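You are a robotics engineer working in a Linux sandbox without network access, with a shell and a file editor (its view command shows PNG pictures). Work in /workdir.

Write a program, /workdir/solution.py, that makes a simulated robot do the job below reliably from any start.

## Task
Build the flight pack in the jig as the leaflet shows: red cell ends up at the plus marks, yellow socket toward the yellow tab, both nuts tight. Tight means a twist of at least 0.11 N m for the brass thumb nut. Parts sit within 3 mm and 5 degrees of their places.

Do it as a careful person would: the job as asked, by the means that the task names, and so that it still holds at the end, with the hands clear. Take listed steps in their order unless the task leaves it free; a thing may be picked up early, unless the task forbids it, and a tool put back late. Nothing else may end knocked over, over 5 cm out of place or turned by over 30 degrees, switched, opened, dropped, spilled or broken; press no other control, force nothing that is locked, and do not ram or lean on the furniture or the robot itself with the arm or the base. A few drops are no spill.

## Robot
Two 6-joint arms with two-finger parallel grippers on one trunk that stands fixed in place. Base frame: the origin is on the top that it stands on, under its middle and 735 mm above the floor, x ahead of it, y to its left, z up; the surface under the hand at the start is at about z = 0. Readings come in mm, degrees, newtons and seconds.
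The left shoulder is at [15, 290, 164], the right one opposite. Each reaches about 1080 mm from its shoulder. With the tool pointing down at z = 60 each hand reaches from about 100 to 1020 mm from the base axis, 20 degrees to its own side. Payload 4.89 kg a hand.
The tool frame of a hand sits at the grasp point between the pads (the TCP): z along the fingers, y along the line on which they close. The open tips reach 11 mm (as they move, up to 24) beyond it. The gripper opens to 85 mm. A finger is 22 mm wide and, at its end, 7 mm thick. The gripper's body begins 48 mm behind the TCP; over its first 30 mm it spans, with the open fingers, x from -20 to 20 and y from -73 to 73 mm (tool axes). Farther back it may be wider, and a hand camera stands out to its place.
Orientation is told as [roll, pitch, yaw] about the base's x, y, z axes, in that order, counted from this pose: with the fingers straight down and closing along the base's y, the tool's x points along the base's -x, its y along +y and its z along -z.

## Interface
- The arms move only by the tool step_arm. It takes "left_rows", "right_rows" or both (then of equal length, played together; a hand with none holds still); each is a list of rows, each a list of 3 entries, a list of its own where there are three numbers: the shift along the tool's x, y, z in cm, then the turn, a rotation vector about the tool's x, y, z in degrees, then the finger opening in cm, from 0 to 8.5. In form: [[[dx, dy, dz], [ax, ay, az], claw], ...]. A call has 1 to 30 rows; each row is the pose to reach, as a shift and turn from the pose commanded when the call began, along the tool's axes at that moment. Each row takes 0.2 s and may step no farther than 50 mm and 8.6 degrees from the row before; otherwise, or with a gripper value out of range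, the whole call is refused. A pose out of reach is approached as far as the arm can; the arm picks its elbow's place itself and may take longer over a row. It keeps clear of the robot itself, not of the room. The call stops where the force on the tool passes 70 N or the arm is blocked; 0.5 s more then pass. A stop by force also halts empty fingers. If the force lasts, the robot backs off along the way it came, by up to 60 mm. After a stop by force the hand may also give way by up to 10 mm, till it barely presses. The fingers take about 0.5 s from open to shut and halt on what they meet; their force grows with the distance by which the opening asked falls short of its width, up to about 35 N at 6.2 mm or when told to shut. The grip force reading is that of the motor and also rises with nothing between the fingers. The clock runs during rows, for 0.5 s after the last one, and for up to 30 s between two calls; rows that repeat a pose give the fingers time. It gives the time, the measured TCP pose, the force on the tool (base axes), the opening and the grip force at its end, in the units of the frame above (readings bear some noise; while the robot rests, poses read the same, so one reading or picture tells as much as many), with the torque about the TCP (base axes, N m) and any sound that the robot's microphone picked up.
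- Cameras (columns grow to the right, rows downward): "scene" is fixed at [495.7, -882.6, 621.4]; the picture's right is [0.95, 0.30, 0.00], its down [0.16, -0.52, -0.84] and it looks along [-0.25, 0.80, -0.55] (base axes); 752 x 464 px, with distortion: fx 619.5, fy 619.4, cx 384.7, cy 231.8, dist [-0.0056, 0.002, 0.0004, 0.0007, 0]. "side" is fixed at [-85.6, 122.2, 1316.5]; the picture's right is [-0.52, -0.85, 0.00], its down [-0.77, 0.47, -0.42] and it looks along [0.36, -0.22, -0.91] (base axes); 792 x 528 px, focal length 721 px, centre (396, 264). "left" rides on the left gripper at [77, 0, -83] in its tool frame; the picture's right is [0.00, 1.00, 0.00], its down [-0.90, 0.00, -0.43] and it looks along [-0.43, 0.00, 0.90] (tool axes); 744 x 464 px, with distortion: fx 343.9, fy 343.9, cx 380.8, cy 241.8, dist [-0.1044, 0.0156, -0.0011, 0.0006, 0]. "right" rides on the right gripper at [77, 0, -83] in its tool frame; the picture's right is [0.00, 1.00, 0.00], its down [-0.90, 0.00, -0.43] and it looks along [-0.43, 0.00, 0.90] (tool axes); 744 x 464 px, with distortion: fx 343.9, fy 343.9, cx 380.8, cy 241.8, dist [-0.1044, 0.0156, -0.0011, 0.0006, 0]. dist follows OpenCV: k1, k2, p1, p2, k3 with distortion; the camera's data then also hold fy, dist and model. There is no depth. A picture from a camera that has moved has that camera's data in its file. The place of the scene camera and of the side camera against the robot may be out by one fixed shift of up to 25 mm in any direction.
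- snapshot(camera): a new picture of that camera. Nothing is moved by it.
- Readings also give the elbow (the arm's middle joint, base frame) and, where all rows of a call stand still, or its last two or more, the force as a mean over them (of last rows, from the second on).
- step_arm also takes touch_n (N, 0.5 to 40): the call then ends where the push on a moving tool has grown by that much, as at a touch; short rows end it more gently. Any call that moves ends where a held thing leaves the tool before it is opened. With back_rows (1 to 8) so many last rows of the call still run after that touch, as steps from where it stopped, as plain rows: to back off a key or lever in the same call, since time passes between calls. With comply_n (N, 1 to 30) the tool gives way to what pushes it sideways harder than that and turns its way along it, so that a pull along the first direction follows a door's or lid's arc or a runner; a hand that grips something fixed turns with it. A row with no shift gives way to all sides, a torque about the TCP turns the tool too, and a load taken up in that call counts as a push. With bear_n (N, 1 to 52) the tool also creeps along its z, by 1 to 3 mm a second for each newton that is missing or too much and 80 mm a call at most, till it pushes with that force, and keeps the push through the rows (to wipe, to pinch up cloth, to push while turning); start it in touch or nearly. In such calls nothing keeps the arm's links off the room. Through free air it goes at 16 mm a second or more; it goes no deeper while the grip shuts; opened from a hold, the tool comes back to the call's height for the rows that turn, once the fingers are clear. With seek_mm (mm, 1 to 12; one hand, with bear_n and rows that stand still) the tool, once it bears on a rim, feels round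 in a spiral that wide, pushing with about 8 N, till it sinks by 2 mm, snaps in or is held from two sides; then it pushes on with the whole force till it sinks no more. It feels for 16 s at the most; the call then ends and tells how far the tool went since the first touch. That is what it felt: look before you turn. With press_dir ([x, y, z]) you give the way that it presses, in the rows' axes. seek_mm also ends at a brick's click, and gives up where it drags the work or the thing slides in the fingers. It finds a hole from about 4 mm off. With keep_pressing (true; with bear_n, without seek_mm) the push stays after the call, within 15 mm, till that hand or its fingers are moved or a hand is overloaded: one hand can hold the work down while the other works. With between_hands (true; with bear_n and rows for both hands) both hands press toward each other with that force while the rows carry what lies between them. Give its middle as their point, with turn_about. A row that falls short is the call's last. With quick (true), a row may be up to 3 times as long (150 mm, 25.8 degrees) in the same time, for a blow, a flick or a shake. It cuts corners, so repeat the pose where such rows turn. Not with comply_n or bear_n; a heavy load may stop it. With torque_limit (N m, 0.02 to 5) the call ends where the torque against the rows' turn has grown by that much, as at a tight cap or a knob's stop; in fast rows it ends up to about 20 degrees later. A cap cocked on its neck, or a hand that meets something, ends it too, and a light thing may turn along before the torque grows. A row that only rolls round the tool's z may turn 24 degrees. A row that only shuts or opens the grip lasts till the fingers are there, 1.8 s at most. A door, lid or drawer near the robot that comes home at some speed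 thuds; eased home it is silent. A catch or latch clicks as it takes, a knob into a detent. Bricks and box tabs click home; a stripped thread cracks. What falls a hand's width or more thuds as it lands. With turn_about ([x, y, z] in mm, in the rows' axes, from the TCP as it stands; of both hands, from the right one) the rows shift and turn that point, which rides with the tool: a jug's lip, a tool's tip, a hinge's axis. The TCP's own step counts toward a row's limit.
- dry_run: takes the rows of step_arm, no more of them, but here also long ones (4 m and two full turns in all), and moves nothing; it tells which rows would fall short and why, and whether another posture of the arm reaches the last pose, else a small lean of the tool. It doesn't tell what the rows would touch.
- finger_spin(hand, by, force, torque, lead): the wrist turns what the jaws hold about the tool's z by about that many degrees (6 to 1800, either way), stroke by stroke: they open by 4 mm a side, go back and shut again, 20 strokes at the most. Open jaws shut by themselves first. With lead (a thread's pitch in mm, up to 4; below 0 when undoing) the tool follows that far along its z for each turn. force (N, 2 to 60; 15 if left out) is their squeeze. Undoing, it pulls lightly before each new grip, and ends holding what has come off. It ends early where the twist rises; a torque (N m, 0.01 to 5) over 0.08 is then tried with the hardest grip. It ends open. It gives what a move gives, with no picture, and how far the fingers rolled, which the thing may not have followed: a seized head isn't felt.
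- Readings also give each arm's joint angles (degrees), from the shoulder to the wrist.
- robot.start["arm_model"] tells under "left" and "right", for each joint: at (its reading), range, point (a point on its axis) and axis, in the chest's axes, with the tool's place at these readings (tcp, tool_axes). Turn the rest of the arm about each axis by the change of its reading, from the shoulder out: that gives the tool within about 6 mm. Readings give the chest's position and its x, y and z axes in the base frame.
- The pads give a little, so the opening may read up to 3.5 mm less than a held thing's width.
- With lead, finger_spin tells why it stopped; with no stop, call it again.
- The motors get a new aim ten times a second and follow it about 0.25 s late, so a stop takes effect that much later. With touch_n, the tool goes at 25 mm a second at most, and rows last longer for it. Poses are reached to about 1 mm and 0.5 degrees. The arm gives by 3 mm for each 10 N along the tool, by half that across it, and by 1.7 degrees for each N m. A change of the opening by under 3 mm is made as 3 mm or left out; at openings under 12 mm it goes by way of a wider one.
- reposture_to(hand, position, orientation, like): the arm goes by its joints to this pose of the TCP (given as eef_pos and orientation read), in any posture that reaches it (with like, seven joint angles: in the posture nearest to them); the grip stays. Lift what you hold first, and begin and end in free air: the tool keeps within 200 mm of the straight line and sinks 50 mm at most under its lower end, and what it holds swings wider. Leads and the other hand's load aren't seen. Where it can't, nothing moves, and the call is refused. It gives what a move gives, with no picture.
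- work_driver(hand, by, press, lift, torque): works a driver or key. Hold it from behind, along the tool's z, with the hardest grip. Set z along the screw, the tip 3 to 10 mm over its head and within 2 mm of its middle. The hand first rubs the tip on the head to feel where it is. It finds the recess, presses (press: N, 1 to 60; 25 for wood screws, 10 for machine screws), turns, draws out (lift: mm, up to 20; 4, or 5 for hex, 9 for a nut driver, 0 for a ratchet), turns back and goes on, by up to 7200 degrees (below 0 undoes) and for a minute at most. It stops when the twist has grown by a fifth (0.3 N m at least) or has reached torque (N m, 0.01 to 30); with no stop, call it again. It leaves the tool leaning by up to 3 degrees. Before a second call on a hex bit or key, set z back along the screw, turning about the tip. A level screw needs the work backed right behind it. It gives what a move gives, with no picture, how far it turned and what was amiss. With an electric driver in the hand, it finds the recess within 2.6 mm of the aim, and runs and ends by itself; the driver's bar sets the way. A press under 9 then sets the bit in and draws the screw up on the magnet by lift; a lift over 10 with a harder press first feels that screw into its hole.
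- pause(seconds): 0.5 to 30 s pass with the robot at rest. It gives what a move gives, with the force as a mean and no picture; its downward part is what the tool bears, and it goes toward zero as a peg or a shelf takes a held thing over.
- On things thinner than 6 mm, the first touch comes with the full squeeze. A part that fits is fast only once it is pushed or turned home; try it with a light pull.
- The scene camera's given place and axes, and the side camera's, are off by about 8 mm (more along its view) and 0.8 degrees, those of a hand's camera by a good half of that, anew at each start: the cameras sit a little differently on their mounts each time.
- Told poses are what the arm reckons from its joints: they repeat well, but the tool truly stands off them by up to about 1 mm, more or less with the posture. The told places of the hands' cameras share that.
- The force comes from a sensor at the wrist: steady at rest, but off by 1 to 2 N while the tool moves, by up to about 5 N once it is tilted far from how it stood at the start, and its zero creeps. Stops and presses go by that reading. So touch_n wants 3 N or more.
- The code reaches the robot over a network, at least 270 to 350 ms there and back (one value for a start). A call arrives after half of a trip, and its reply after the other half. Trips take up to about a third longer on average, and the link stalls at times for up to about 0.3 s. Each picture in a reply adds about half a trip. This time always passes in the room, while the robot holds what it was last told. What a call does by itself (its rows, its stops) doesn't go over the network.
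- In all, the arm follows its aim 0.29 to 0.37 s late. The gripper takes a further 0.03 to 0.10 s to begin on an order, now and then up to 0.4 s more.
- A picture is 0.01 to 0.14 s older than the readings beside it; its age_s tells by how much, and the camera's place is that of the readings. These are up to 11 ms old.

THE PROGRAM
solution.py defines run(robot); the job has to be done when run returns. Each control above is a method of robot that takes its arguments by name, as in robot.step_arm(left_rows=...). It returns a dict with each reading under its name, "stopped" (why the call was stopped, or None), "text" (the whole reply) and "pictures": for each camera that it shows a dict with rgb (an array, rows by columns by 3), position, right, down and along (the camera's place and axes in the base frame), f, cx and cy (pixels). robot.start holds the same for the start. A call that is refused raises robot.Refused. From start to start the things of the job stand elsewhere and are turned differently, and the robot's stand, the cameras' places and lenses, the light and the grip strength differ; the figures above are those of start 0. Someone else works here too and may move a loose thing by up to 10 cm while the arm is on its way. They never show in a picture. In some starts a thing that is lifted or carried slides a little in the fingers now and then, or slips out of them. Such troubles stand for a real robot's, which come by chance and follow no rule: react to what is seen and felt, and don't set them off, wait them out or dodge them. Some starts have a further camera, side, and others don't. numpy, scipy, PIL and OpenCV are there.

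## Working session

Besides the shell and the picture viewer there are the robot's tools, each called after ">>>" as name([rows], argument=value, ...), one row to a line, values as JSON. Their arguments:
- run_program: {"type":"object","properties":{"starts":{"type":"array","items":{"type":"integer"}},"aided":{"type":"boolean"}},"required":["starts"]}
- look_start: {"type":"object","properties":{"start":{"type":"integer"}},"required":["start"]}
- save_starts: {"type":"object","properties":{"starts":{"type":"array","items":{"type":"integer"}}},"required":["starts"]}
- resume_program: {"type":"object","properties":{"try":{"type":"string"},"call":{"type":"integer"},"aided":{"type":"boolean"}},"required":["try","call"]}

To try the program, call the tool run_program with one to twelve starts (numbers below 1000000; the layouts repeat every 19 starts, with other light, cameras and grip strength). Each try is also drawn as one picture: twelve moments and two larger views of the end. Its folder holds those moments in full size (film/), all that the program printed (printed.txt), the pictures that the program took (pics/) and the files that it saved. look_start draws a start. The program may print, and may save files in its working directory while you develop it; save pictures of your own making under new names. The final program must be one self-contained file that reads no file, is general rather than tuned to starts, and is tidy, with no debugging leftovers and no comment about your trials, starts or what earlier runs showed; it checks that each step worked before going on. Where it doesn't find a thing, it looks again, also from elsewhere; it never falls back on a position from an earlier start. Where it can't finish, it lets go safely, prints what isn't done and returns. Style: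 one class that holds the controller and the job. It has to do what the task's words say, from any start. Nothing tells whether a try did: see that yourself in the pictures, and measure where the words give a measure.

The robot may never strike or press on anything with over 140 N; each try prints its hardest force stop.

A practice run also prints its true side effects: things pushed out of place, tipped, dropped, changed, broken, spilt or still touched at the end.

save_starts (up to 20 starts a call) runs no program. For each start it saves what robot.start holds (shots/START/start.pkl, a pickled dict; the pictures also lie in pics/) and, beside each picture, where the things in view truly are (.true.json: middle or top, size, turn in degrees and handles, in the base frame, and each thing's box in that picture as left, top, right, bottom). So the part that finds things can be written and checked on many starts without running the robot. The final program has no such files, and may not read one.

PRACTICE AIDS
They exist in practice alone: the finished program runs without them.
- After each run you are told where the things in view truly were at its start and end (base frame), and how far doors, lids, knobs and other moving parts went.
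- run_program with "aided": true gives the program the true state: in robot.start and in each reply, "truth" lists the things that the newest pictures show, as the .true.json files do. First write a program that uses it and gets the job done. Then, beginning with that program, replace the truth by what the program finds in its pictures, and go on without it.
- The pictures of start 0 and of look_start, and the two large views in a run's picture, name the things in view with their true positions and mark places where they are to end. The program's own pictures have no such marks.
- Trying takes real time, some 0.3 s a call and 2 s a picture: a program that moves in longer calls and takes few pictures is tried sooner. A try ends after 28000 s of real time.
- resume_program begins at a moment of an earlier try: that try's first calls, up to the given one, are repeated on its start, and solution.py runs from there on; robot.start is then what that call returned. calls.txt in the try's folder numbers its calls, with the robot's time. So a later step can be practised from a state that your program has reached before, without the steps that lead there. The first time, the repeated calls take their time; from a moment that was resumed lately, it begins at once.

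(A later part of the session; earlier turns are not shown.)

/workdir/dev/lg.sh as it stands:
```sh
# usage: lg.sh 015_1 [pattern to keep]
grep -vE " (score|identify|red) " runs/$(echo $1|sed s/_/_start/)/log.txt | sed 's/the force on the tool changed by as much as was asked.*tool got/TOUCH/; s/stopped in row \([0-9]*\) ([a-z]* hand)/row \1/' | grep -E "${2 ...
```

>>> run_program(starts=[3001,3002,3003,3004,3005,3006,3007,3008,3009,3010])

```text
start 3001: the program ran to its end; ended at 1087 s after 360 calls; force stops 0; side effects: none; picture: runs/036_start3001/film.png
truly, at the start (base frame, mm): black cell carrier middle [525.0, -286.0, 49.0], turned 3.0 degrees; green contact board middle [264.0, -109.0, 8.0], turned 128.0 degrees; orange pack cover middle [499.0, 15.0, 38.0], turned -3.0 degrees; green lithium cell middle [261.0, 289.0, 35.0], turned -106.0 degrees; green lithium cell middle [333.0, 245.0, 40.0], turned -44.0 degrees; green lithium cell middle [534.0, 246.0, 35.0], turned 121.0 degrees; green lithium cell middle [329.0, 193.0, 40.0], turned 56.0 degrees; green lithium cell middle [364.0, 364.0, 35.0], turned 130.0 degrees; green lithium cell middle [389.0, 188.0, 40.0], turned 156.0 degrees; brass thumb nut middle [187.0, 138.0, 9.0], turned -94.0 degrees; brass thumb nut middle [291.0, -12.0, 9.0], turned 2.0 degrees; leaflet middle [715.0, 49.0, 133.0], turned -90.0 degrees; blue cell stand middle [363.0, 242.0, 12.0], turned -94.0 degrees
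truly, at the end (base frame, mm): black cell carrier middle [380.0, 44.0, 61.0], turned -90.0 degrees; green contact board middle [380.0, 50.0, 95.0], turned -90.0 degrees; orange pack cover middle [381.0, 50.0, 61.0], turned -90.0 degrees; green lithium cell middle [368.0, 73.0, 52.0], turned 178.0 degrees; green lithium cell middle [392.0, 73.0, 52.0], turned -68.0 degrees; green lithium cell middle [369.0, 27.0, 52.0], turned 18.0 degrees; green lithium cell middle [369.0, 50.0, 52.0], turned 29.0 degrees; green lithium cell middle [392.0, 50.0, 52.0], turned 70.0 degrees; green lithium cell middle [392.0, 27.0, 52.0], turned 94.0 degrees; brass thumb nut middle [380.0, 93.0, 108.0], turned -106.0 degrees; brass thumb nut middle [380.0, 6.0, 108.0], turned -25.0 degrees
While fitting the cover: the cover is not where it was seen.
The pack is built and both nuts are tight.

start 3002: the program ran to its end; ended at 1329 s after 459 calls; force stops 0; side effects: none; picture: runs/036_start3002/film.png
truly, at the start (base frame, mm): black cell carrier middle [288.0, -265.0, 49.0], turned 127.0 degrees; green contact board middle [149.0, -167.0, 8.0], turned 29.0 degrees; orange pack cover middle [431.0, -348.0, 38.0], turned -137.0 degrees; green lithium cell middle [151.0, 109.0, 35.0], turned 49.0 degrees; green lithium cell middle [290.0, 135.0, 40.0], turned -40.0 degrees; green lithium cell middle [344.0, 160.0, 40.0], turned 89.0 degrees; green lithium cell middle [290.0, 83.0, 40.0], turned 60.0 degrees; green lithium cell middle [419.0, 198.0, 35.0], turned -68.0 degrees; green lithium cell middle [350.0, 83.0, 40.0], turned 160.0 degrees; brass thumb nut middle [91.0, -58.0, 9.0], turned -19.0 degrees; brass thumb nut middle [204.0, -83.0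, 9.0], turned 125.0 degrees; leaflet middle [623.0, -3.0, 133.0], turned -82.0 degrees; blue cell stand middle [320.0, 135.0, 12.0], turned -90.0 degrees
truly, at the end (base frame, mm): black cell carrier middle [330.0, -106.0, 61.0], turned -91.0 degrees; green contact board middle [330.0, -100.0, 95.0], turned -90.0 degrees; orange pack cover middle [330.0, -100.0, 61.0], turned -91.0 degrees; green lithium cell middle [341.0, -100.0, 52.0], turned 52.0 degrees; green lithium cell middle [341.0, -77.0, 52.0], turned -56.0 degrees; green lithium cell middle [318.0, -77.0, 52.0], turned 40.0 degrees; green lithium cell middle [318.0, -100.0, 52.0], turned 86.0 degrees; green lithium cell middle [318.0, -124.0, 52.0], turned -164.0 degrees; green lithium cell middle [341.0, -123.0, 52.0], turned 170.0 degrees; brass thumb nut middle [330.0, -144.0, 108.0], turned -121.0 degrees; brass thumb nut middle [330.0, -57.0, 108.0], turned 83.0 degrees
While fitting the carrier: the carrier has slipped out of the fingers.
The pack is built and both nuts are tight.

start 3003: the program ran to its end; ended at 1672 s after 587 calls; force stops 0; side effects: none; picture: runs/036_start3003/film.png
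truly, at the start (base frame, mm): black cell carrier middle [137.0, -144.0, 49.0], turned -170.0 degrees; green contact board middle [455.0, -191.0, 8.0], turned 135.0 degrees; orange pack cover middle [390.0, -352.0, 38.0], turned 61.0 degrees; green lithium cell middle [348.0, 289.0, 35.0], turned 43.0 degrees; green lithium cell middle [255.0, 123.0, 40.0], turned -42.0 degrees; green lithium cell middle [470.0, 106.0, 35.0], turned -76.0 degrees; green lithium cell middle [253.0, 71.0, 40.0], turned 58.0 degrees; green lithium cell middle [324.0, 231.0, 10.0], turned 177.0 degrees; green lithium cell middle [313.0, 69.0, 40.0], turned 158.0 degrees; brass thumb nut middle [261.0, -88.0, 9.0], turned -151.0 degrees; brass thumb nut middle [189.0, -36.0, 9.0], turned -123.0 degrees; leaflet middle [639.0, -102.0, 133.0], turned -94.0 degrees; blue cell stand middle [285.0, 122.0, 12.0], turned -92.0 degrees
truly, at the end (base frame, mm): black cell carrier middle [330.0, -106.0, 61.0], turned -90.0 degrees; green contact board middle [330.0, -100.0, 95.0], turned -90.0 degrees; orange pack cover middle [330.0, -100.0, 61.0], turned -90.0 degrees; green lithium cell middle [342.0, -100.0, 52.0], turned -1.0 degrees; green lithium cell middle [342.0, -77.0, 52.0], turned -55.0 degrees; green lithium cell middle [319.0, -77.0, 52.0], turned -121.0 degrees; green lithium cell middle [318.0, -100.0, 52.0], turned 85.0 degrees; green lithium cell middle [318.0, -123.0, 52.0], turned -168.0 degrees; green lithium cell middle [342.0, -123.0, 52.0], turned 160.0 degrees; brass thumb nut middle [330.0, -144.0, 108.0], turned -150.0 degrees; brass thumb nut middle [330.0, -57.0, 108.0], turned -161.0 degrees
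While fitting the cover: the cover has slipped out of the fingers.
While fitting the nut: the nut is not where it was seen.
While fitting the nut: no hand has room to take the nut to its seat.
While fitting the nut: no hand has room to take the nut to its seat.
The pack is built and both nuts are tight.

start 3004: the program ran to its end; ended at 1162 s after 414 calls; force stops 0; side effects: none; picture: runs/036_start3004/film.png
truly, at the start (base frame, mm): black cell carrier middle [253.0, -118.0, 49.0], turned 7.0 degrees; green contact board middle [227.0, -223.0, 8.0], turned 70.0 degrees; orange pack cover middle [548.0, -292.0, 38.0], turned 173.0 degrees; green lithium cell middle [221.0, 408.0, 35.0], turned 132.0 degrees; green lithium cell middle [217.0, 292.0, 40.0], turned -50.0 degrees; green lithium cell middle [276.0, 281.0, 40.0], turned 0.0 degrees; green lithium cell middle [207.0, 241.0, 40.0], turned 50.0 degrees; green lithium cell middle [473.0, 413.0, 35.0], turned -58.0 degrees; green lithium cell middle [267.0, 230.0, 40.0], turned 150.0 degrees; brass thumb nut middle [276.0, 36.0, 9.0], turned 171.0 degrees; brass thumb nut middle [320.0, -49.0, 9.0], turned 70.0 degrees; leaflet middle [609.0, 157.0, 133.0], turned -87.0 degrees; blue cell stand middle [246.0, 286.0, 12.0], turned -100.0 degrees
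truly, at the end (base frame, mm): black cell carrier middle [380.0, 44.0, 61.0], turned -91.0 degrees; green contact board middle [380.0, 50.0, 95.0], turned -90.0 degrees; orange pack cover middle [380.0, 50.0, 61.0], turned -91.0 degrees; green lithium cell middle [368.0, 27.0, 52.0], turned 137.0 degrees; green lithium cell middle [391.0, 27.0, 52.0], turned -108.0 degrees; green lithium cell middle [392.0, 50.0, 52.0], turned -34.0 degrees; green lithium cell middle [368.0, 50.0, 52.0], turned -34.0 degrees; green lithium cell middle [368.0, 73.0, 52.0], turned -153.0 degrees; green lithium cell middle [392.0, 73.0, 52.0], turned 138.0 degrees; brass thumb nut middle [380.0, 93.0, 108.0], turned 151.0 degrees; brass thumb nut middle [380.0, 6.0, 108.0], turned 45.0 degrees
While fitting the red-down cell: the red-down cell has shifted too far in the fingers.
The pack is built and both nuts are tight.

start 3005: the program ran to its end; ended at 1319 s after 430 calls; force stops 0; side effects: none; picture: runs/036_start3005/film.png
truly, at the start (base frame, mm): black cell carrier middle [227.0, -222.0, 49.0], turned -61.0 degrees; green contact board middle [426.0, -455.0, 8.0], turned -142.0 degrees; orange pack cover middle [358.0, -276.0, 38.0], turned 22.0 degrees; green lithium cell middle [174.0, 155.0, 35.0], turned 172.0 degrees; green lithium cell middle [304.0, 101.0, 40.0], turned -62.0 degrees; green lithium cell middle [360.0, 79.0, 40.0], turned -12.0 degrees; green lithium cell middle [285.0, 53.0, 40.0], turned 38.0 degrees; green lithium cell middle [544.0, 119.0, 35.0], turned 135.0 degrees; green lithium cell middle [340.0, 31.0, 40.0], turned 138.0 degrees; brass thumb nut middle [214.0, -25.0, 9.0], turned 3.0 degrees; brass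 thumb nut middle [164.0, 15.0, 9.0], turned -101.0 degrees; leaflet middle [628.0, -153.0, 133.0], turned -92.0 degrees; blue cell stand middle [332.0, 90.0, 12.0], turned -112.0 degrees
truly, at the end (base frame, mm): black cell carrier middle [330.0, -106.0, 61.0], turned -90.0 degrees; green contact board middle [330.0, -100.0, 95.0], turned -90.0 degrees; orange pack cover middle [330.0, -100.0, 61.0], turned -90.0 degrees; green lithium cell middle [341.0, -77.0, 52.0], turned -78.0 degrees; green lithium cell middle [318.0, -77.0, 52.0], turned -62.0 degrees; green lithium cell middle [341.0, -123.0, 52.0], turned 27.0 degrees; green lithium cell middle [318.0, -123.0, 52.0], turned 168.0 degrees; green lithium cell middle [319.0, -100.0, 52.0], turned 123.0 degrees; brass thumb nut middle [330.0, -57.0, 108.0], turned -35.0 degrees; brass thumb nut middle [330.0, -144.0, 108.0], turned -148.0 degrees
While fitting the nut: the nut is not where it was seen.
The pack is built and both nuts are tight.

start 3006: the program ran to its end; ended at 968 s after 328 calls; force stops 0; side effects: none; picture: runs/036_start3006/film.png
truly, at the start (base frame, mm): black cell carrier middle [108.0, -136.0, 49.0], turned -88.0 degrees; green contact board middle [292.0, -225.0, 8.0], turned 132.0 degrees; orange pack cover middle [469.0, -186.0, 38.0], turned 135.0 degrees; green lithium cell middle [426.0, 334.0, 35.0], turned 106.0 degrees; green lithium cell middle [270.0, 183.0, 40.0], turned -25.0 degrees; green lithium cell middle [524.0, 139.0, 35.0], turned -49.0 degrees; green lithium cell middle [284.0, 133.0, 40.0], turned 75.0 degrees; green lithium cell middle [403.0, 239.0, 35.0], turned -155.0 degrees; green lithium cell middle [342.0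, 148.0, 40.0], turned 175.0 degrees; brass thumb nut middle [215.0, 38.0, 9.0], turned 98.0 degrees; brass thumb nut middle [247.0, -107.0, 9.0], turned -56.0 degrees; leaflet middle [675.0, -12.0, 133.0], turned -88.0 degrees; blue cell stand middle [299.0, 191.0, 12.0], turned -75.0 degrees
truly, at the end (base frame, mm): black cell carrier middle [380.0, -55.0, 61.0], turned -91.0 degrees; green contact board middle [380.0, -50.0, 95.0], turned -90.0 degrees; orange pack cover middle [380.0, -50.0, 61.0], turned -91.0 degrees; green lithium cell middle [391.0, -50.0, 52.0], turned 57.0 degrees; green lithium cell middle [392.0, -26.0, 52.0], turned -34.0 degrees; green lithium cell middle [368.0, -73.0, 52.0], turned -133.0 degrees; green lithium cell middle [369.0, -50.0, 52.0], turned 68.0 degrees; green lithium cell middle [368.0, -27.0, 52.0], turned 134.0 degrees; green lithium cell middle [391.0, -73.0, 52.0], turned 116.0 degrees; brass thumb nut middle [380.0, -93.0, 108.0], turned 42.0 degrees; brass thumb nut middle [380.0, -6.0, 108.0], turned -80.0 degrees
The pack is built and both nuts are tight.

start 3007: the program ran to its end; ended at 2013 s after 725 calls; force stops 0; side effects: none; picture: runs/036_start3007/film.png
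truly, at the start (base frame, mm): black cell carrier middle [123.0, -185.0, 49.0], turned -167.0 degrees; green contact board middle [433.0, -153.0, 8.0], turned -17.0 degrees; orange pack cover middle [282.0, -183.0, 38.0], turned -89.0 degrees; green lithium cell middle [254.0, 445.0, 35.0], turned -128.0 degrees; green lithium cell middle [233.0, 299.0, 40.0], turned -38.0 degrees; green lithium cell middle [478.0, 361.0, 35.0], turned 130.0 degrees; green lithium cell middle [235.0, 247.0, 40.0], turned 62.0 degrees; green lithium cell middle [360.0, 359.0, 35.0], turned -48.0 degrees; green lithium cell middle [295.0, 249.0, 40.0], turned 162.0 degrees; brass thumb nut middle [195.0, 107.0, 9.0], turned -155.0 degrees; brass thumb nut middle [315.0, 61.0, 9.0], turned -136.0 degrees; leaflet middle [650.0, 4.0, 133.0], turned -79.0 degrees; blue cell stand middle [263.0, 300.0, 12.0], turned -88.0 degrees
truly, at the end (base frame, mm): black cell carrier middle [380.0, 45.0, 61.0], turned -91.0 degrees; green contact board middle [380.0, 50.0, 95.0], turned -91.0 degrees; orange pack cover middle [380.0, 50.0, 61.0], turned -91.0 degrees; green lithium cell middle [368.0, 27.0, 52.0], turned 106.0 degrees; green lithium cell middle [368.0, 50.0, 52.0], turned -144.0 degrees; green lithium cell middle [368.0, 73.0, 52.0], turned 56.0 degrees; green lithium cell middle [392.0, 27.0, 52.0], turned 5.0 degrees; green lithium cell middle [391.0, 50.0, 52.0], turned -104.0 degrees; green lithium cell middle [392.0, 73.0, 52.0], turned 138.0 degrees; brass thumb nut middle [380.0, 94.0, 108.0], turned -165.0 degrees; brass thumb nut middle [380.0, 7.0, 108.0], turned -151.0 degrees
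While fitting the carrier: the carrier has slipped out of the fingers.
While fitting the carrier: the carrier has slipped out of the fingers.
While fitting the red-up cell: the red-up cell has shifted too far in the fingers.
While fitting the red-up cell: the red-up cell does not sit in the fingers as it did.
While fitting the red-up cell: the red-up cell has slipped out of the fingers.
While fitting the cover: the cover has slipped out of the fingers.
The pack is built and both nuts are tight.

start 3008: the program ran to its end; ended at 1073 s after 382 calls; force stops 0; side effects: none; picture: runs/036_start3008/film.png
truly, at the start (base frame, mm): black cell carrier middle [105.0, -144.0, 49.0], turned 103.0 degrees; green contact board middle [271.0, -176.0, 8.0], turned 15.0 degrees; orange pack cover middle [376.0, -217.0, 38.0], turned 91.0 degrees; green lithium cell middle [177.0, 165.0, 35.0], turned 165.0 degrees; green lithium cell middle [306.0, 160.0, 40.0], turned -39.0 degrees; green lithium cell middle [502.0, 142.0, 35.0], turned 54.0 degrees; green lithium cell middle [308.0, 108.0, 40.0], turned 61.0 degrees; green lithium cell middle [542.0, 239.0, 35.0], turned -27.0 degrees; green lithium cell middle [368.0, 110.0, 40.0], turned 161.0 degrees; brass thumb nut middle [260.0, 58.0, 9.0], turned 155.0 degrees; brass thumb nut middle [302.0, 6.0, 9.0], turned -111.0 degrees; leaflet middle [661.0, -157.0, 133.0], turned -75.0 degrees; blue cell stand middle [336.0, 161.0, 12.0], turned -89.0 degrees
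truly, at the end (base frame, mm): black cell carrier middle [380.0, -55.0, 61.0], turned -91.0 degrees; green contact board middle [380.0, -50.0, 95.0], turned -90.0 degrees; orange pack cover middle [380.0, -50.0, 61.0], turned -90.0 degrees; green lithium cell middle [392.0, -50.0, 52.0], turned 158.0 degrees; green lithium cell middle [392.0, -26.0, 52.0], turned -56.0 degrees; green lithium cell middle [368.0, -73.0, 52.0], turned -28.0 degrees; green lithium cell middle [369.0, -50.0, 52.0], turned 51.0 degrees; green lithium cell middle [368.0, -27.0, 52.0], turned -96.0 degrees; green lithium cell middle [392.0, -73.0, 52.0], turned 109.0 degrees; brass thumb nut middle [380.0, -6.0, 108.0], turned 143.0 degrees; brass thumb nut middle [380.0, -93.0, 108.0], turned -108.0 degrees
While fitting the nut: the nut has slipped out of the fingers.
The pack is built and both nuts are tight.

start 3009: the program ran to its end; ended at 951 s after 323 calls; force stops 0; side effects: none; picture: runs/036_start3009/film.png
truly, at the start (base frame, mm): black cell carrier middle [202.0, 81.0, 49.0], turned 126.0 degrees; green contact board middle [371.0, -157.0, 8.0], turned 155.0 degrees; orange pack cover middle [570.0, -241.0, 38.0], turned -62.0 degrees; green lithium cell middle [278.0, 325.0, 40.0], turned -126.0 degrees; green lithium cell middle [247.0, 282.0, 40.0], turned -76.0 degrees; green lithium cell middle [434.0, 179.0, 35.0], turned 72.0 degrees; green lithium cell middle [217.0, 240.0, 40.0], turned 24.0 degrees; green lithium cell middle [493.0, 299.0, 35.0], turned -59.0 degrees; green lithium cell middle [265.0, 205.0, 40.0], turned 124.0 degrees; brass thumb nut middle [386.0, 180.0, 9.0], turned 17.0 degrees; brass thumb nut middle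 [313.0, 144.0, 9.0], turned 53.0 degrees; leaflet middle [694.0, 132.0, 133.0], turned -85.0 degrees; blue cell stand middle [271.0, 265.0, 12.0], turned -126.0 degrees
truly, at the end (base frame, mm): black cell carrier middle [380.0, 45.0, 61.0], turned -91.0 degrees; green contact board middle [380.0, 50.0, 95.0], turned -90.0 degrees; orange pack cover middle [380.0, 50.0, 61.0], turned -91.0 degrees; green lithium cell middle [368.0, 27.0, 52.0], turned 119.0 degrees; green lithium cell middle [368.0, 50.0, 52.0], turned 178.0 degrees; green lithium cell middle [391.0, 50.0, 52.0], turned 38.0 degrees; green lithium cell middle [392.0, 27.0, 52.0], turned -42.0 degrees; green lithium cell middle [368.0, 73.0, 52.0], turned -132.0 degrees; green lithium cell middle [392.0, 73.0, 52.0], turned 115.0 degrees; brass thumb nut middle [380.0, 7.0, 108.0], turned 13.0 degrees; brass thumb nut middle [380.0, 94.0, 108.0], turned 16.0 degrees
The pack is built and both nuts are tight.

start 3010: the program ran to its end; ended at 1299 s after 453 calls; force stops 0; side effects: none; picture: runs/036_start3010/film.png
truly, at the start (base frame, mm): black cell carrier middle [225.0, -266.0, 49.0], turned -98.0 degrees; green contact board middle [439.0, -321.0, 8.0], turned -115.0 degrees; orange pack cover middle [518.0, -476.0, 38.0], turned 61.0 degrees; green lithium cell middle [443.0, 192.0, 35.0], turned 155.0 degrees; green lithium cell middle [340.0, 85.0, 40.0], turned -40.0 degrees; green lithium cell middle [506.0, -44.0, 35.0], turned 26.0 degrees; green lithium cell middle [340.0, 33.0, 40.0], turned 60.0 degrees; green lithium cell middle [481.0, 16.0, 35.0], turned -167.0 degrees; green lithium cell middle [400.0, 33.0, 40.0], turned 160.0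 degrees; brass thumb nut middle [262.0, -136.0, 9.0], turned 91.0 degrees; brass thumb nut middle [286.0, -97.0, 9.0], turned -91.0 degrees; leaflet middle [718.0, -89.0, 133.0], turned -90.0 degrees; blue cell stand middle [370.0, 85.0, 12.0], turned -90.0 degrees
truly, at the end (base frame, mm): black cell carrier middle [380.0, -155.0, 61.0], turned -90.0 degrees; green contact board middle [380.0, -150.0, 95.0], turned -90.0 degrees; orange pack cover middle [380.0, -150.0, 61.0], turned -91.0 degrees; green lithium cell middle [369.0, -127.0, 52.0], turned 90.0 degrees; green lithium cell middle [391.0, -173.0, 52.0], turned -33.0 degrees; green lithium cell middle [392.0, -150.0, 52.0], turned 41.0 degrees; green lithium cell middle [392.0, -126.0, 52.0], turned -5.0 degrees; green lithium cell middle [369.0, -173.0, 52.0], turned -122.0 degrees; green lithium cell middle [368.0, -150.0, 52.0], turned -163.0 degrees; brass thumb nut middle [380.0, -106.0, 108.0], turned 72.0 degrees; brass thumb nut middle [380.0, -193.0, 108.0], turned -122.0 degrees
While fitting the cover: the cover has slipped out of the fingers.
The pack is built and both nuts are tight.
```

```bash
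cd /workdir; ls runs | tail -15; sh dev/lg.sh 036_3005 "plan|aside|MISHAP|discovered|twist|check" 200 | head -60
```

```text
033_start6
034_start1034
034_start1037
034_start2003
035_start2003
036_start3001
036_start3002
036_start3003
036_start3004
036_start3005
036_start3006
036_start3007
036_start3008
036_start3009
036_start3010
52 100s discovered 0 carrier(224,-216,-62) cover(358,-275,22) board(426,-453,-143) plus(174,154,11) plus(544,120,-178) plus(360,81,-113,z7) nut(165,16,-120) nut(214,-26,5)
70 165s discovered 1 carrier(224,-216,-61) cover(358,-274,22) board(426,-452,-143) plus(174,154,-126) plus(544,120,-179) plus(360,77,103) nut(165,17,-108) nut(214,-24,-66)
88 231s discovered 2 carrier(224,-216,-61) cover(358,-274,22) board(426,-452,-143) plus(174,154,-124) plus(544,119,-154) plus(360,77,112) nut(165,17,-84) nut(214,-24,-53)
106 299s discovered 3 carrier(224,-216,-61) cover(358,-274,22) board(425,-452,-143) plus(174,154,-145) minus(284,53,28) minus(304,101,-29) plus(544,119,-167) plus(360,78,-175) minus(340,31,166) nut(21
108 299s plan carrier right [ 223.99 -215.69    0.  ] tilt 0 lean 0 at [ 0.   0.  34.3] open 65.0 cost 21.57 1
128 374s check carrier #6 0.72 [ 0.69  0.45  0.22  0.07 -0.   -0.06]
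131 384s plan plus left [174.34 154.25  -0.  ] tilt 0 lean 0 at [ 0.   0.  79.9] open 37.0 cost 18.88 1
151 425s check plus #14 0.95 [ 0.24 -0.29 -0.7   0.06  0.1  -0.  ]
153 425s plan plus left [359.71  78.26   5.  ] tilt 0 lean 0 at [ 0.   0.  79.9] open 37.0 cost 30.83 1
173 467s check plus #22 0.88 [ 0.43 -0.3   1.61  0.03  0.18 -0.01]
176 476s plan plus right [543.75 119.43   0.  ] tilt 0 lean 0 at [ 0.   0.  79.9] open 37.0 cost 27.05 1
197 520s check plus #30 0.84 [ 0.11 -0.15  0.17  0.1   0.09  0.01]
200 532s plan minus left [304.2 101.3   4. ] tilt 0 lean 0 at [ 0.   0.  83.9] open 37.0 cost 27.57 1
220 569s check minus #38 0.81 [-1.34  0.9   3.67 -0.19 -0.31  0.01]
225 580s check minus #39 0.84 [ 0.66  0.41  1.13 -0.19 -0.1   0.01]
228 590s plan minus right [340.43  31.37   4.  ] tilt 0 lean 0 at [ 0.   0.  83.9] open 37.0 cost 27.23 1
248 629s check minus #47 0.74 [-1.7  -1.28  5.56  0.36 -0.4   0.02]
253 640s check minus #48 0.83 [-0.32 -1.68  4.17  0.38 -0.04 -0.  ]
258 654s check minus #49 0.83 [-0.24 -0.01  0.88 -0.05  0.16  0.  ]
260 654s plan minus right [284.46  53.27   4.  ] tilt 0 lean 0 at [ 0.   0.  83.9] open 37.0 cost 27.46 1
280 695s check minus #57 0.81 [-0.04 -0.12  0.23 -0.01  0.01 -0.  ]
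282 695s plan board right [ 425.43 -452.27   -0.  ] tilt 0 lean 0 at [14.    0.   29.08] open 29.4 cost 20.6 1
302 736s check board #65 0.79 [ 0.7  -0.13  0.92 -0.05 -0.03  0.07]
304 736s plan cover right [ 357.96 -273.96   -0.  ] tilt 0 lean 0 at [ 0.  0. 65.] open 71.0 cost 19.86 1
324 778s check cover #73 0.91 [ 0.05 -0.2  -0.04  0.14  0.05  0.04]
326 778s plan nut right [214.35 -24.08   0.  ] tilt 0 lean 0 at [ 0.    0.   33.51] open 33.0 cost 19.03 1
348 981s spin 388.0 the twist at the wrist rose to the torque asked for [329.3 -55.6 131.5] [0.6, 0.1, 0.0]
353 988s twist 0.17 1 16.6 44.6
357 993s check nut #81 0.88 [ 0.29 -0.6  -0.61  0.05  0.05  0.  ]
359 993s plan nut right [164.58  16.44   0.  ] tilt 0 lean 0 at [ 0.    0.   33.51] open 33.0 cost 18.45 1
363 1005s MISHAP RuntimeError: the nut is not where it was seen ['persist', 'assemble', 'fetch', 'pick', 'sight']
398 1077s discovered 4 nut(184,79,-72)
400 1077s plan nut right [184.48  78.76  -0.67] tilt 0 lean 0 at [ 0.    0.   33.51] open 33.0 cost 19.09 1
421 1302s spin 360.0 the twist at the wrist rose to the torque asked for [ 329.8 -142.6  131.6] [0.4, 0.7, -0.6]
424 1306s twist 0.16 0 16.6 44.5
428 1312s check nut #91 0.83 [-0.07  0.15  0.85 -0.08  0.1   0.  ]
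```

```bash
cd /workdir; ls runs/036_3005 | head -30; ls runs/036_3005/film; ls runs/036_3005/pics | tail -20; wc -l src/*.py
```

```text
  276 src/a.py
  321 src/b.py
  338 src/c.py
  156 src/d.py
  534 src/e.py
 1625 totalls: cannot access 'runs/036_3005': No such file or directory
ls: cannot access 'runs/036_3005/film': No such file or directory
ls: cannot access 'runs/036_3005/pics': No such file or directory
```

```bash
cd /workdir; ls runs/036_start3005; ls runs/036_start3005/film; ls runs/036_start3005/pics | tail -12; cat dev/sh.py
```

```text
calls.txt
disc.pkl
film
film.png
log.txt
pics
printed.txt
shots.pkl
solution.py
00_0s.png
01_27s.png
02_64s.png
03_91s.png
04_152s.png
05_281s.png
06_368s.png
07_515s.png
08_640s.png
09_788s.png
10_1202s.png
11_1319s.png
451_right.json
451_right.png
453_right.json
453_right.png
458_right.json
458_right.png
460_right.json
460_right.png
464_right.json
464_right.png
477_right.json
477_right.png
exec(open('dev/off.py').read())
def shots(run):
    S=pickle.load(open(glob.glob(f'runs/{run}/shots.pkl')[0],'rb'))
    for s in S:
        h,tool,op,lens,png=s['view']; s['v']=mk(h,tool,op,lens,cv2.imdecode(png,1),s['mount']); s['T']=[thing(*t) for t in s['things']]
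    return S
def true_of(s):
    c=carry(s['pose'],MID.get(s['kind'],(0,0,0))); T=[x for x in s.get('truth') or [] if NAME.get(s['kind'],'?') in x['name']]
    if not T: return c,None
    x=min(T,key=lambda x:norm(x['centre']-c)); return c,(x['centre'],x['yaw'],x['tilt'])
if __name__=='__main__' and len(sys.argv)>2 and sys.argv[0].endswith('sh.py'):
    S=shots(sys.argv[1].replace('_','_start')); ims=[]
    for i in sys.argv[2:]:
        whole=i.endswith('w'); i=int(i.strip('w')); s=S[i]
        im=overlay(s['v'],[(s['kind'],s['pose'])],0,None if whole else (440,400)); cv2.putText(im,f"{i} {s['tag']} {s['share']:.2f}",(5,16),0,.55,(0,255,255),2); ims.append(im); print(i,s['tag'],s['kind'],*true_of(s))
    mont(ims,min(2 if whole else 4,len(ims)),'v/a.png')
```

```bash
cd /workdir; python3 dev/sh.py 036_3005 14 22 30 39 49 57 65 73; tail -5 runs/036_start3005/printed.txt
```

```text
14 check plus [ 341.39 -100.46   51.3 ] None
22 check plus [318.39 -77.03  53.61] None
30 check plus [ 319.01 -122.21   52.17] None
39 check minus [341.62 -76.84  53.13] None
49 check minus [318.56 -99.    52.88] None
57 check minus [ 341.69 -122.13   52.23] None
65 check board [330.83 -98.82  95.92] None
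73 check cover [330.19 -99.11  60.95] None
While fitting the nut: the nut is not where it was seen.
The pack is built and both nuts are tight.
```

View /workdir/v/a.png

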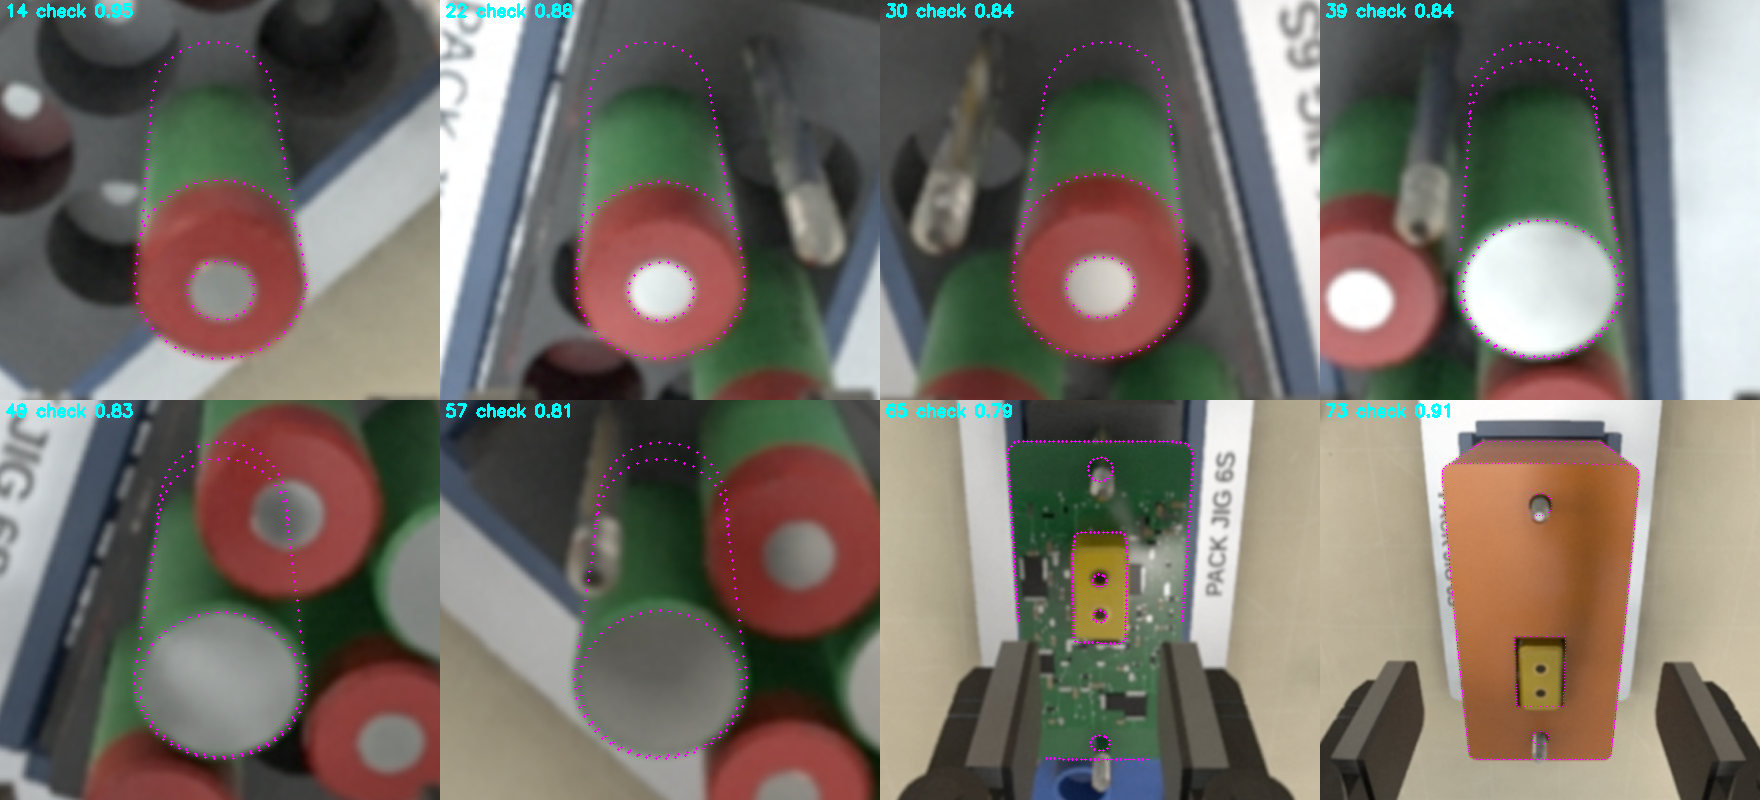

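View /workdir/runs/036_start3005/film.png

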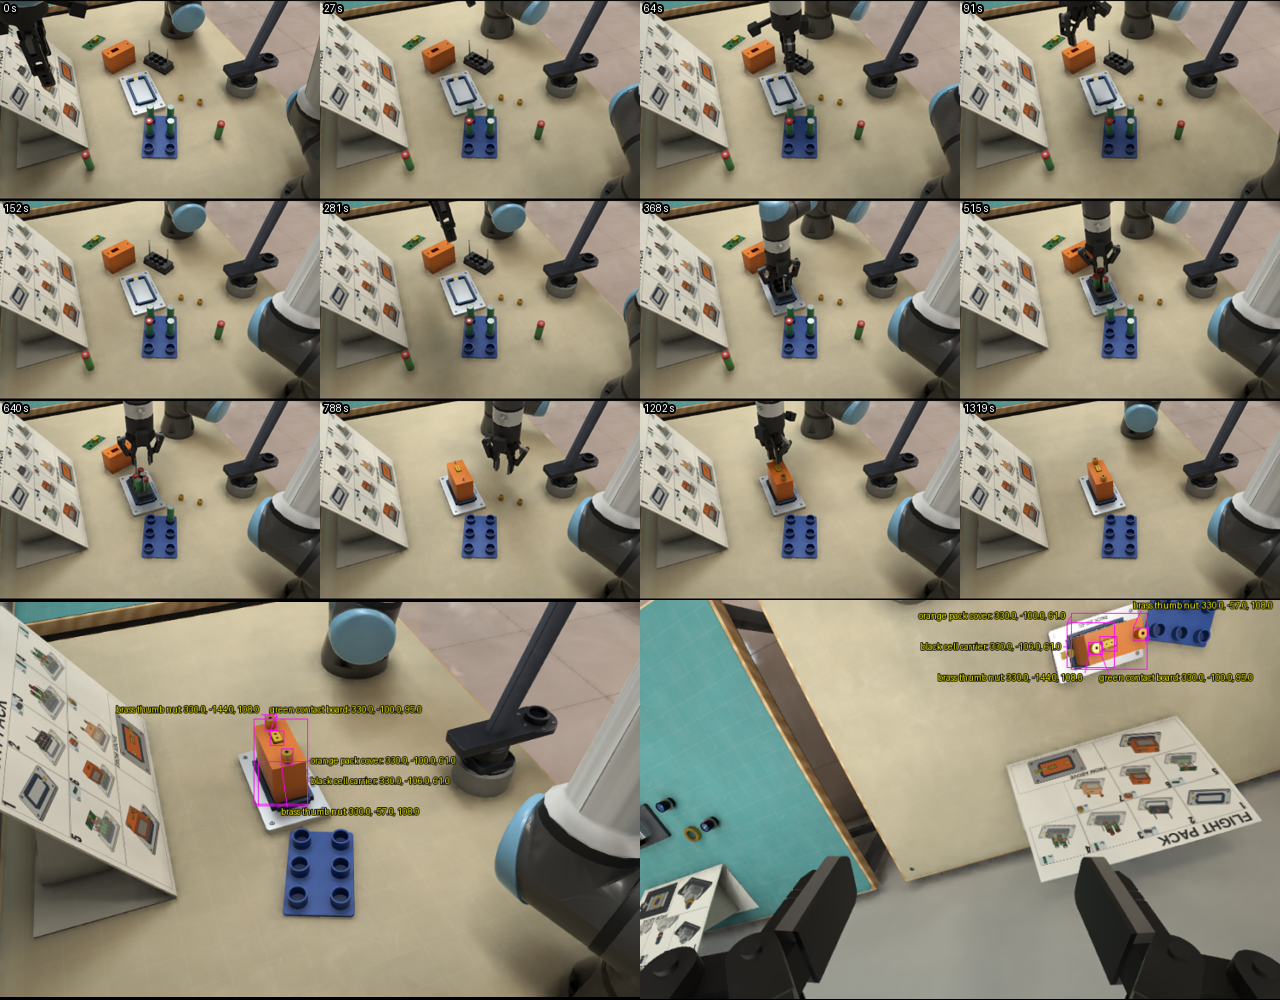

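```bash
cd /workdir; sh dev/lg.sh 036_3003 "plan|aside|MISHAP|discovered|twist|drag" 260 | head -60; cat runs/036_start3003/printed.txt
```

```text
52 101s discovered 0 carrier(143,-142,-170) cover(389,-351,61) board(455,-191,134) minus(253,70,-10) plus(348,289,-167) plus(470,105,-180) minus(314,69,-151) minus(256,123,-141) minus(326,265,-93,z11,tilt90) nut(190,-37,30) nut(262,-88,-68)
55 138s plan carrier right [ 142.73 -142.5     0.  ] tilt 0 lean 0 at [ 0.   0.  34.3] open 65.0 cost 20.88 1
78 190s plan plus left [348.29 288.51   0.  ] tilt 0 lean 0 at [ 0.   0.  79.9] open 37.0 cost 19.16 1
100 232s plan plus left [469.95 105.19   0.  ] tilt 0 lean 0 at [ 0.   0.  79.9] open 37.0 cost 31.44 1
123 271s plan plus left [322.51 195.31  10.71] tilt 45 lean 45 at [-14.78   0.    28.78] open 37.0 cost 94.2 1
133 298s aside [419.96 199.91   0.  ] 0.0 tool tilt 44.9
142 322s plan plus left [419.96 199.91   0.  ] tilt 0 lean 0 at [ 0.   0.  79.9] open 37.0 cost 26.19 1
164 364s plan minus left [255.69 123.22   4.  ] tilt 0 lean 0 at [ 0.   0.  83.9] open 37.0 cost 27.05 1
187 417s plan minus right [253.45  70.44   4.  ] tilt 12 lean 12 at [-1.86 -3.22 85.66] open 37.0 cost 26.95 1
209 458s plan minus right [313.72  69.37   4.  ] tilt 0 lean 0 at [ 0.   0.  83.9] open 37.0 cost 27.7 1
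231 496s plan board right [ 454.94 -191.48    0.  ] tilt 0 lean 0 at [14.    0.   29.08] open 29.4 cost 21.5 1
253 538s plan cover right [ 389.35 -351.32   -0.  ] tilt 0 lean 0 at [ 0.  0. 65.] open 71.0 cost 20.34 1
263 565s MISHAP RuntimeError: the cover has slipped out of the fingers ['persist', 'assemble', 'insert', 'travel', 'rise', 'shift', 'glide', 'play']
282 602s discovered 1 cover(431,-382,78,z75,tilt180) nut(189,-36,-29) nut(262,-88,-63)
284 602s plan cover right [ 431.01 -382.24   75.  ] tilt 45 lean 135 at [23.51  0.   13.51] open 71.0 cost 228.53 1
293 652s aside [ 379.93 -337.66   55.  ] 90.0 tool tilt 44.8
336 751s discovered 2 cover(380,-338,-59,z55,tilt90) nut(190,-36,-103) nut(262,-88,-133)
338 751s plan cover right [ 380.29 -338.45   55.  ] tilt 45 lean 45 at [-40.49   0.    30.49] open 71.0 cost 79.15 1
347 798s aside [ 379.93 -319.97    0.  ] 0.0 tool tilt 44.9
389 893s discovered 3 cover(380,-316,90) nut(262,-88,-152) nut(189,-36,-134)
391 893s plan cover right [ 379.96 -316.3    -0.  ] tilt 0 lean 0 at [ 0.  0. 65.] open 71.0 cost 19.96 1
414 966s plan nut right [189.46 -35.71   0.  ] tilt 0 lean 0 at [ 0.    0.   33.51] open 33.0 cost 18.82 1
435 1158s spin 380.0 the twist at the wrist rose to the torque asked for [329.6 -56.2 130.4] [-0.1, -0.3, -0.1]
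439 1164s twist 0.16 0 16.8 43.8
445 1169s plan nut right [262.22 -87.95   0.  ] tilt 0 lean 0 at [ 0.    0.   33.51] open 25.0 cost 35.15 1
449 1186s MISHAP RuntimeError: the nut is not where it was seen ['persist', 'assemble', 'fetch', 'pick', 'sight']
485 1262s discovered 4 nut(385,-131,-180,tilt89)
485 1262s MISHAP RuntimeError: no hand has room to take the nut to its seat ['persist', 'assemble', 'fetch']
519 1359s discovered 5 nut(276,-58,-0,z9,tilt88)
519 1359s MISHAP RuntimeError: no hand has room to take the nut to its seat ['persist', 'assemble', 'fetch']
553 1457s discovered 6 nut(261,-88,76)
555 1457s plan nut right [261.27 -87.55   0.  ] tilt 0 lean 0 at [ 0.    0.   33.51] open 25.0 cost 26.66 1
576 1652s spin 362.0 the twist at the wrist rose to the torque asked for [ 329.5 -144.1  131.4] [-0.3, -0.5, 0.2]
581 1660s twist 0.19 1 16.8 43.7
While fitting the cover: the cover has slipped out of the fingers.
While fitting the nut: the nut is not where it was seen.
While fitting the nut: no hand has room to take the nut to its seat.
While fitting the nut: no hand has room to take the nut to its seat.
The pack is built and both nuts are tight.
```

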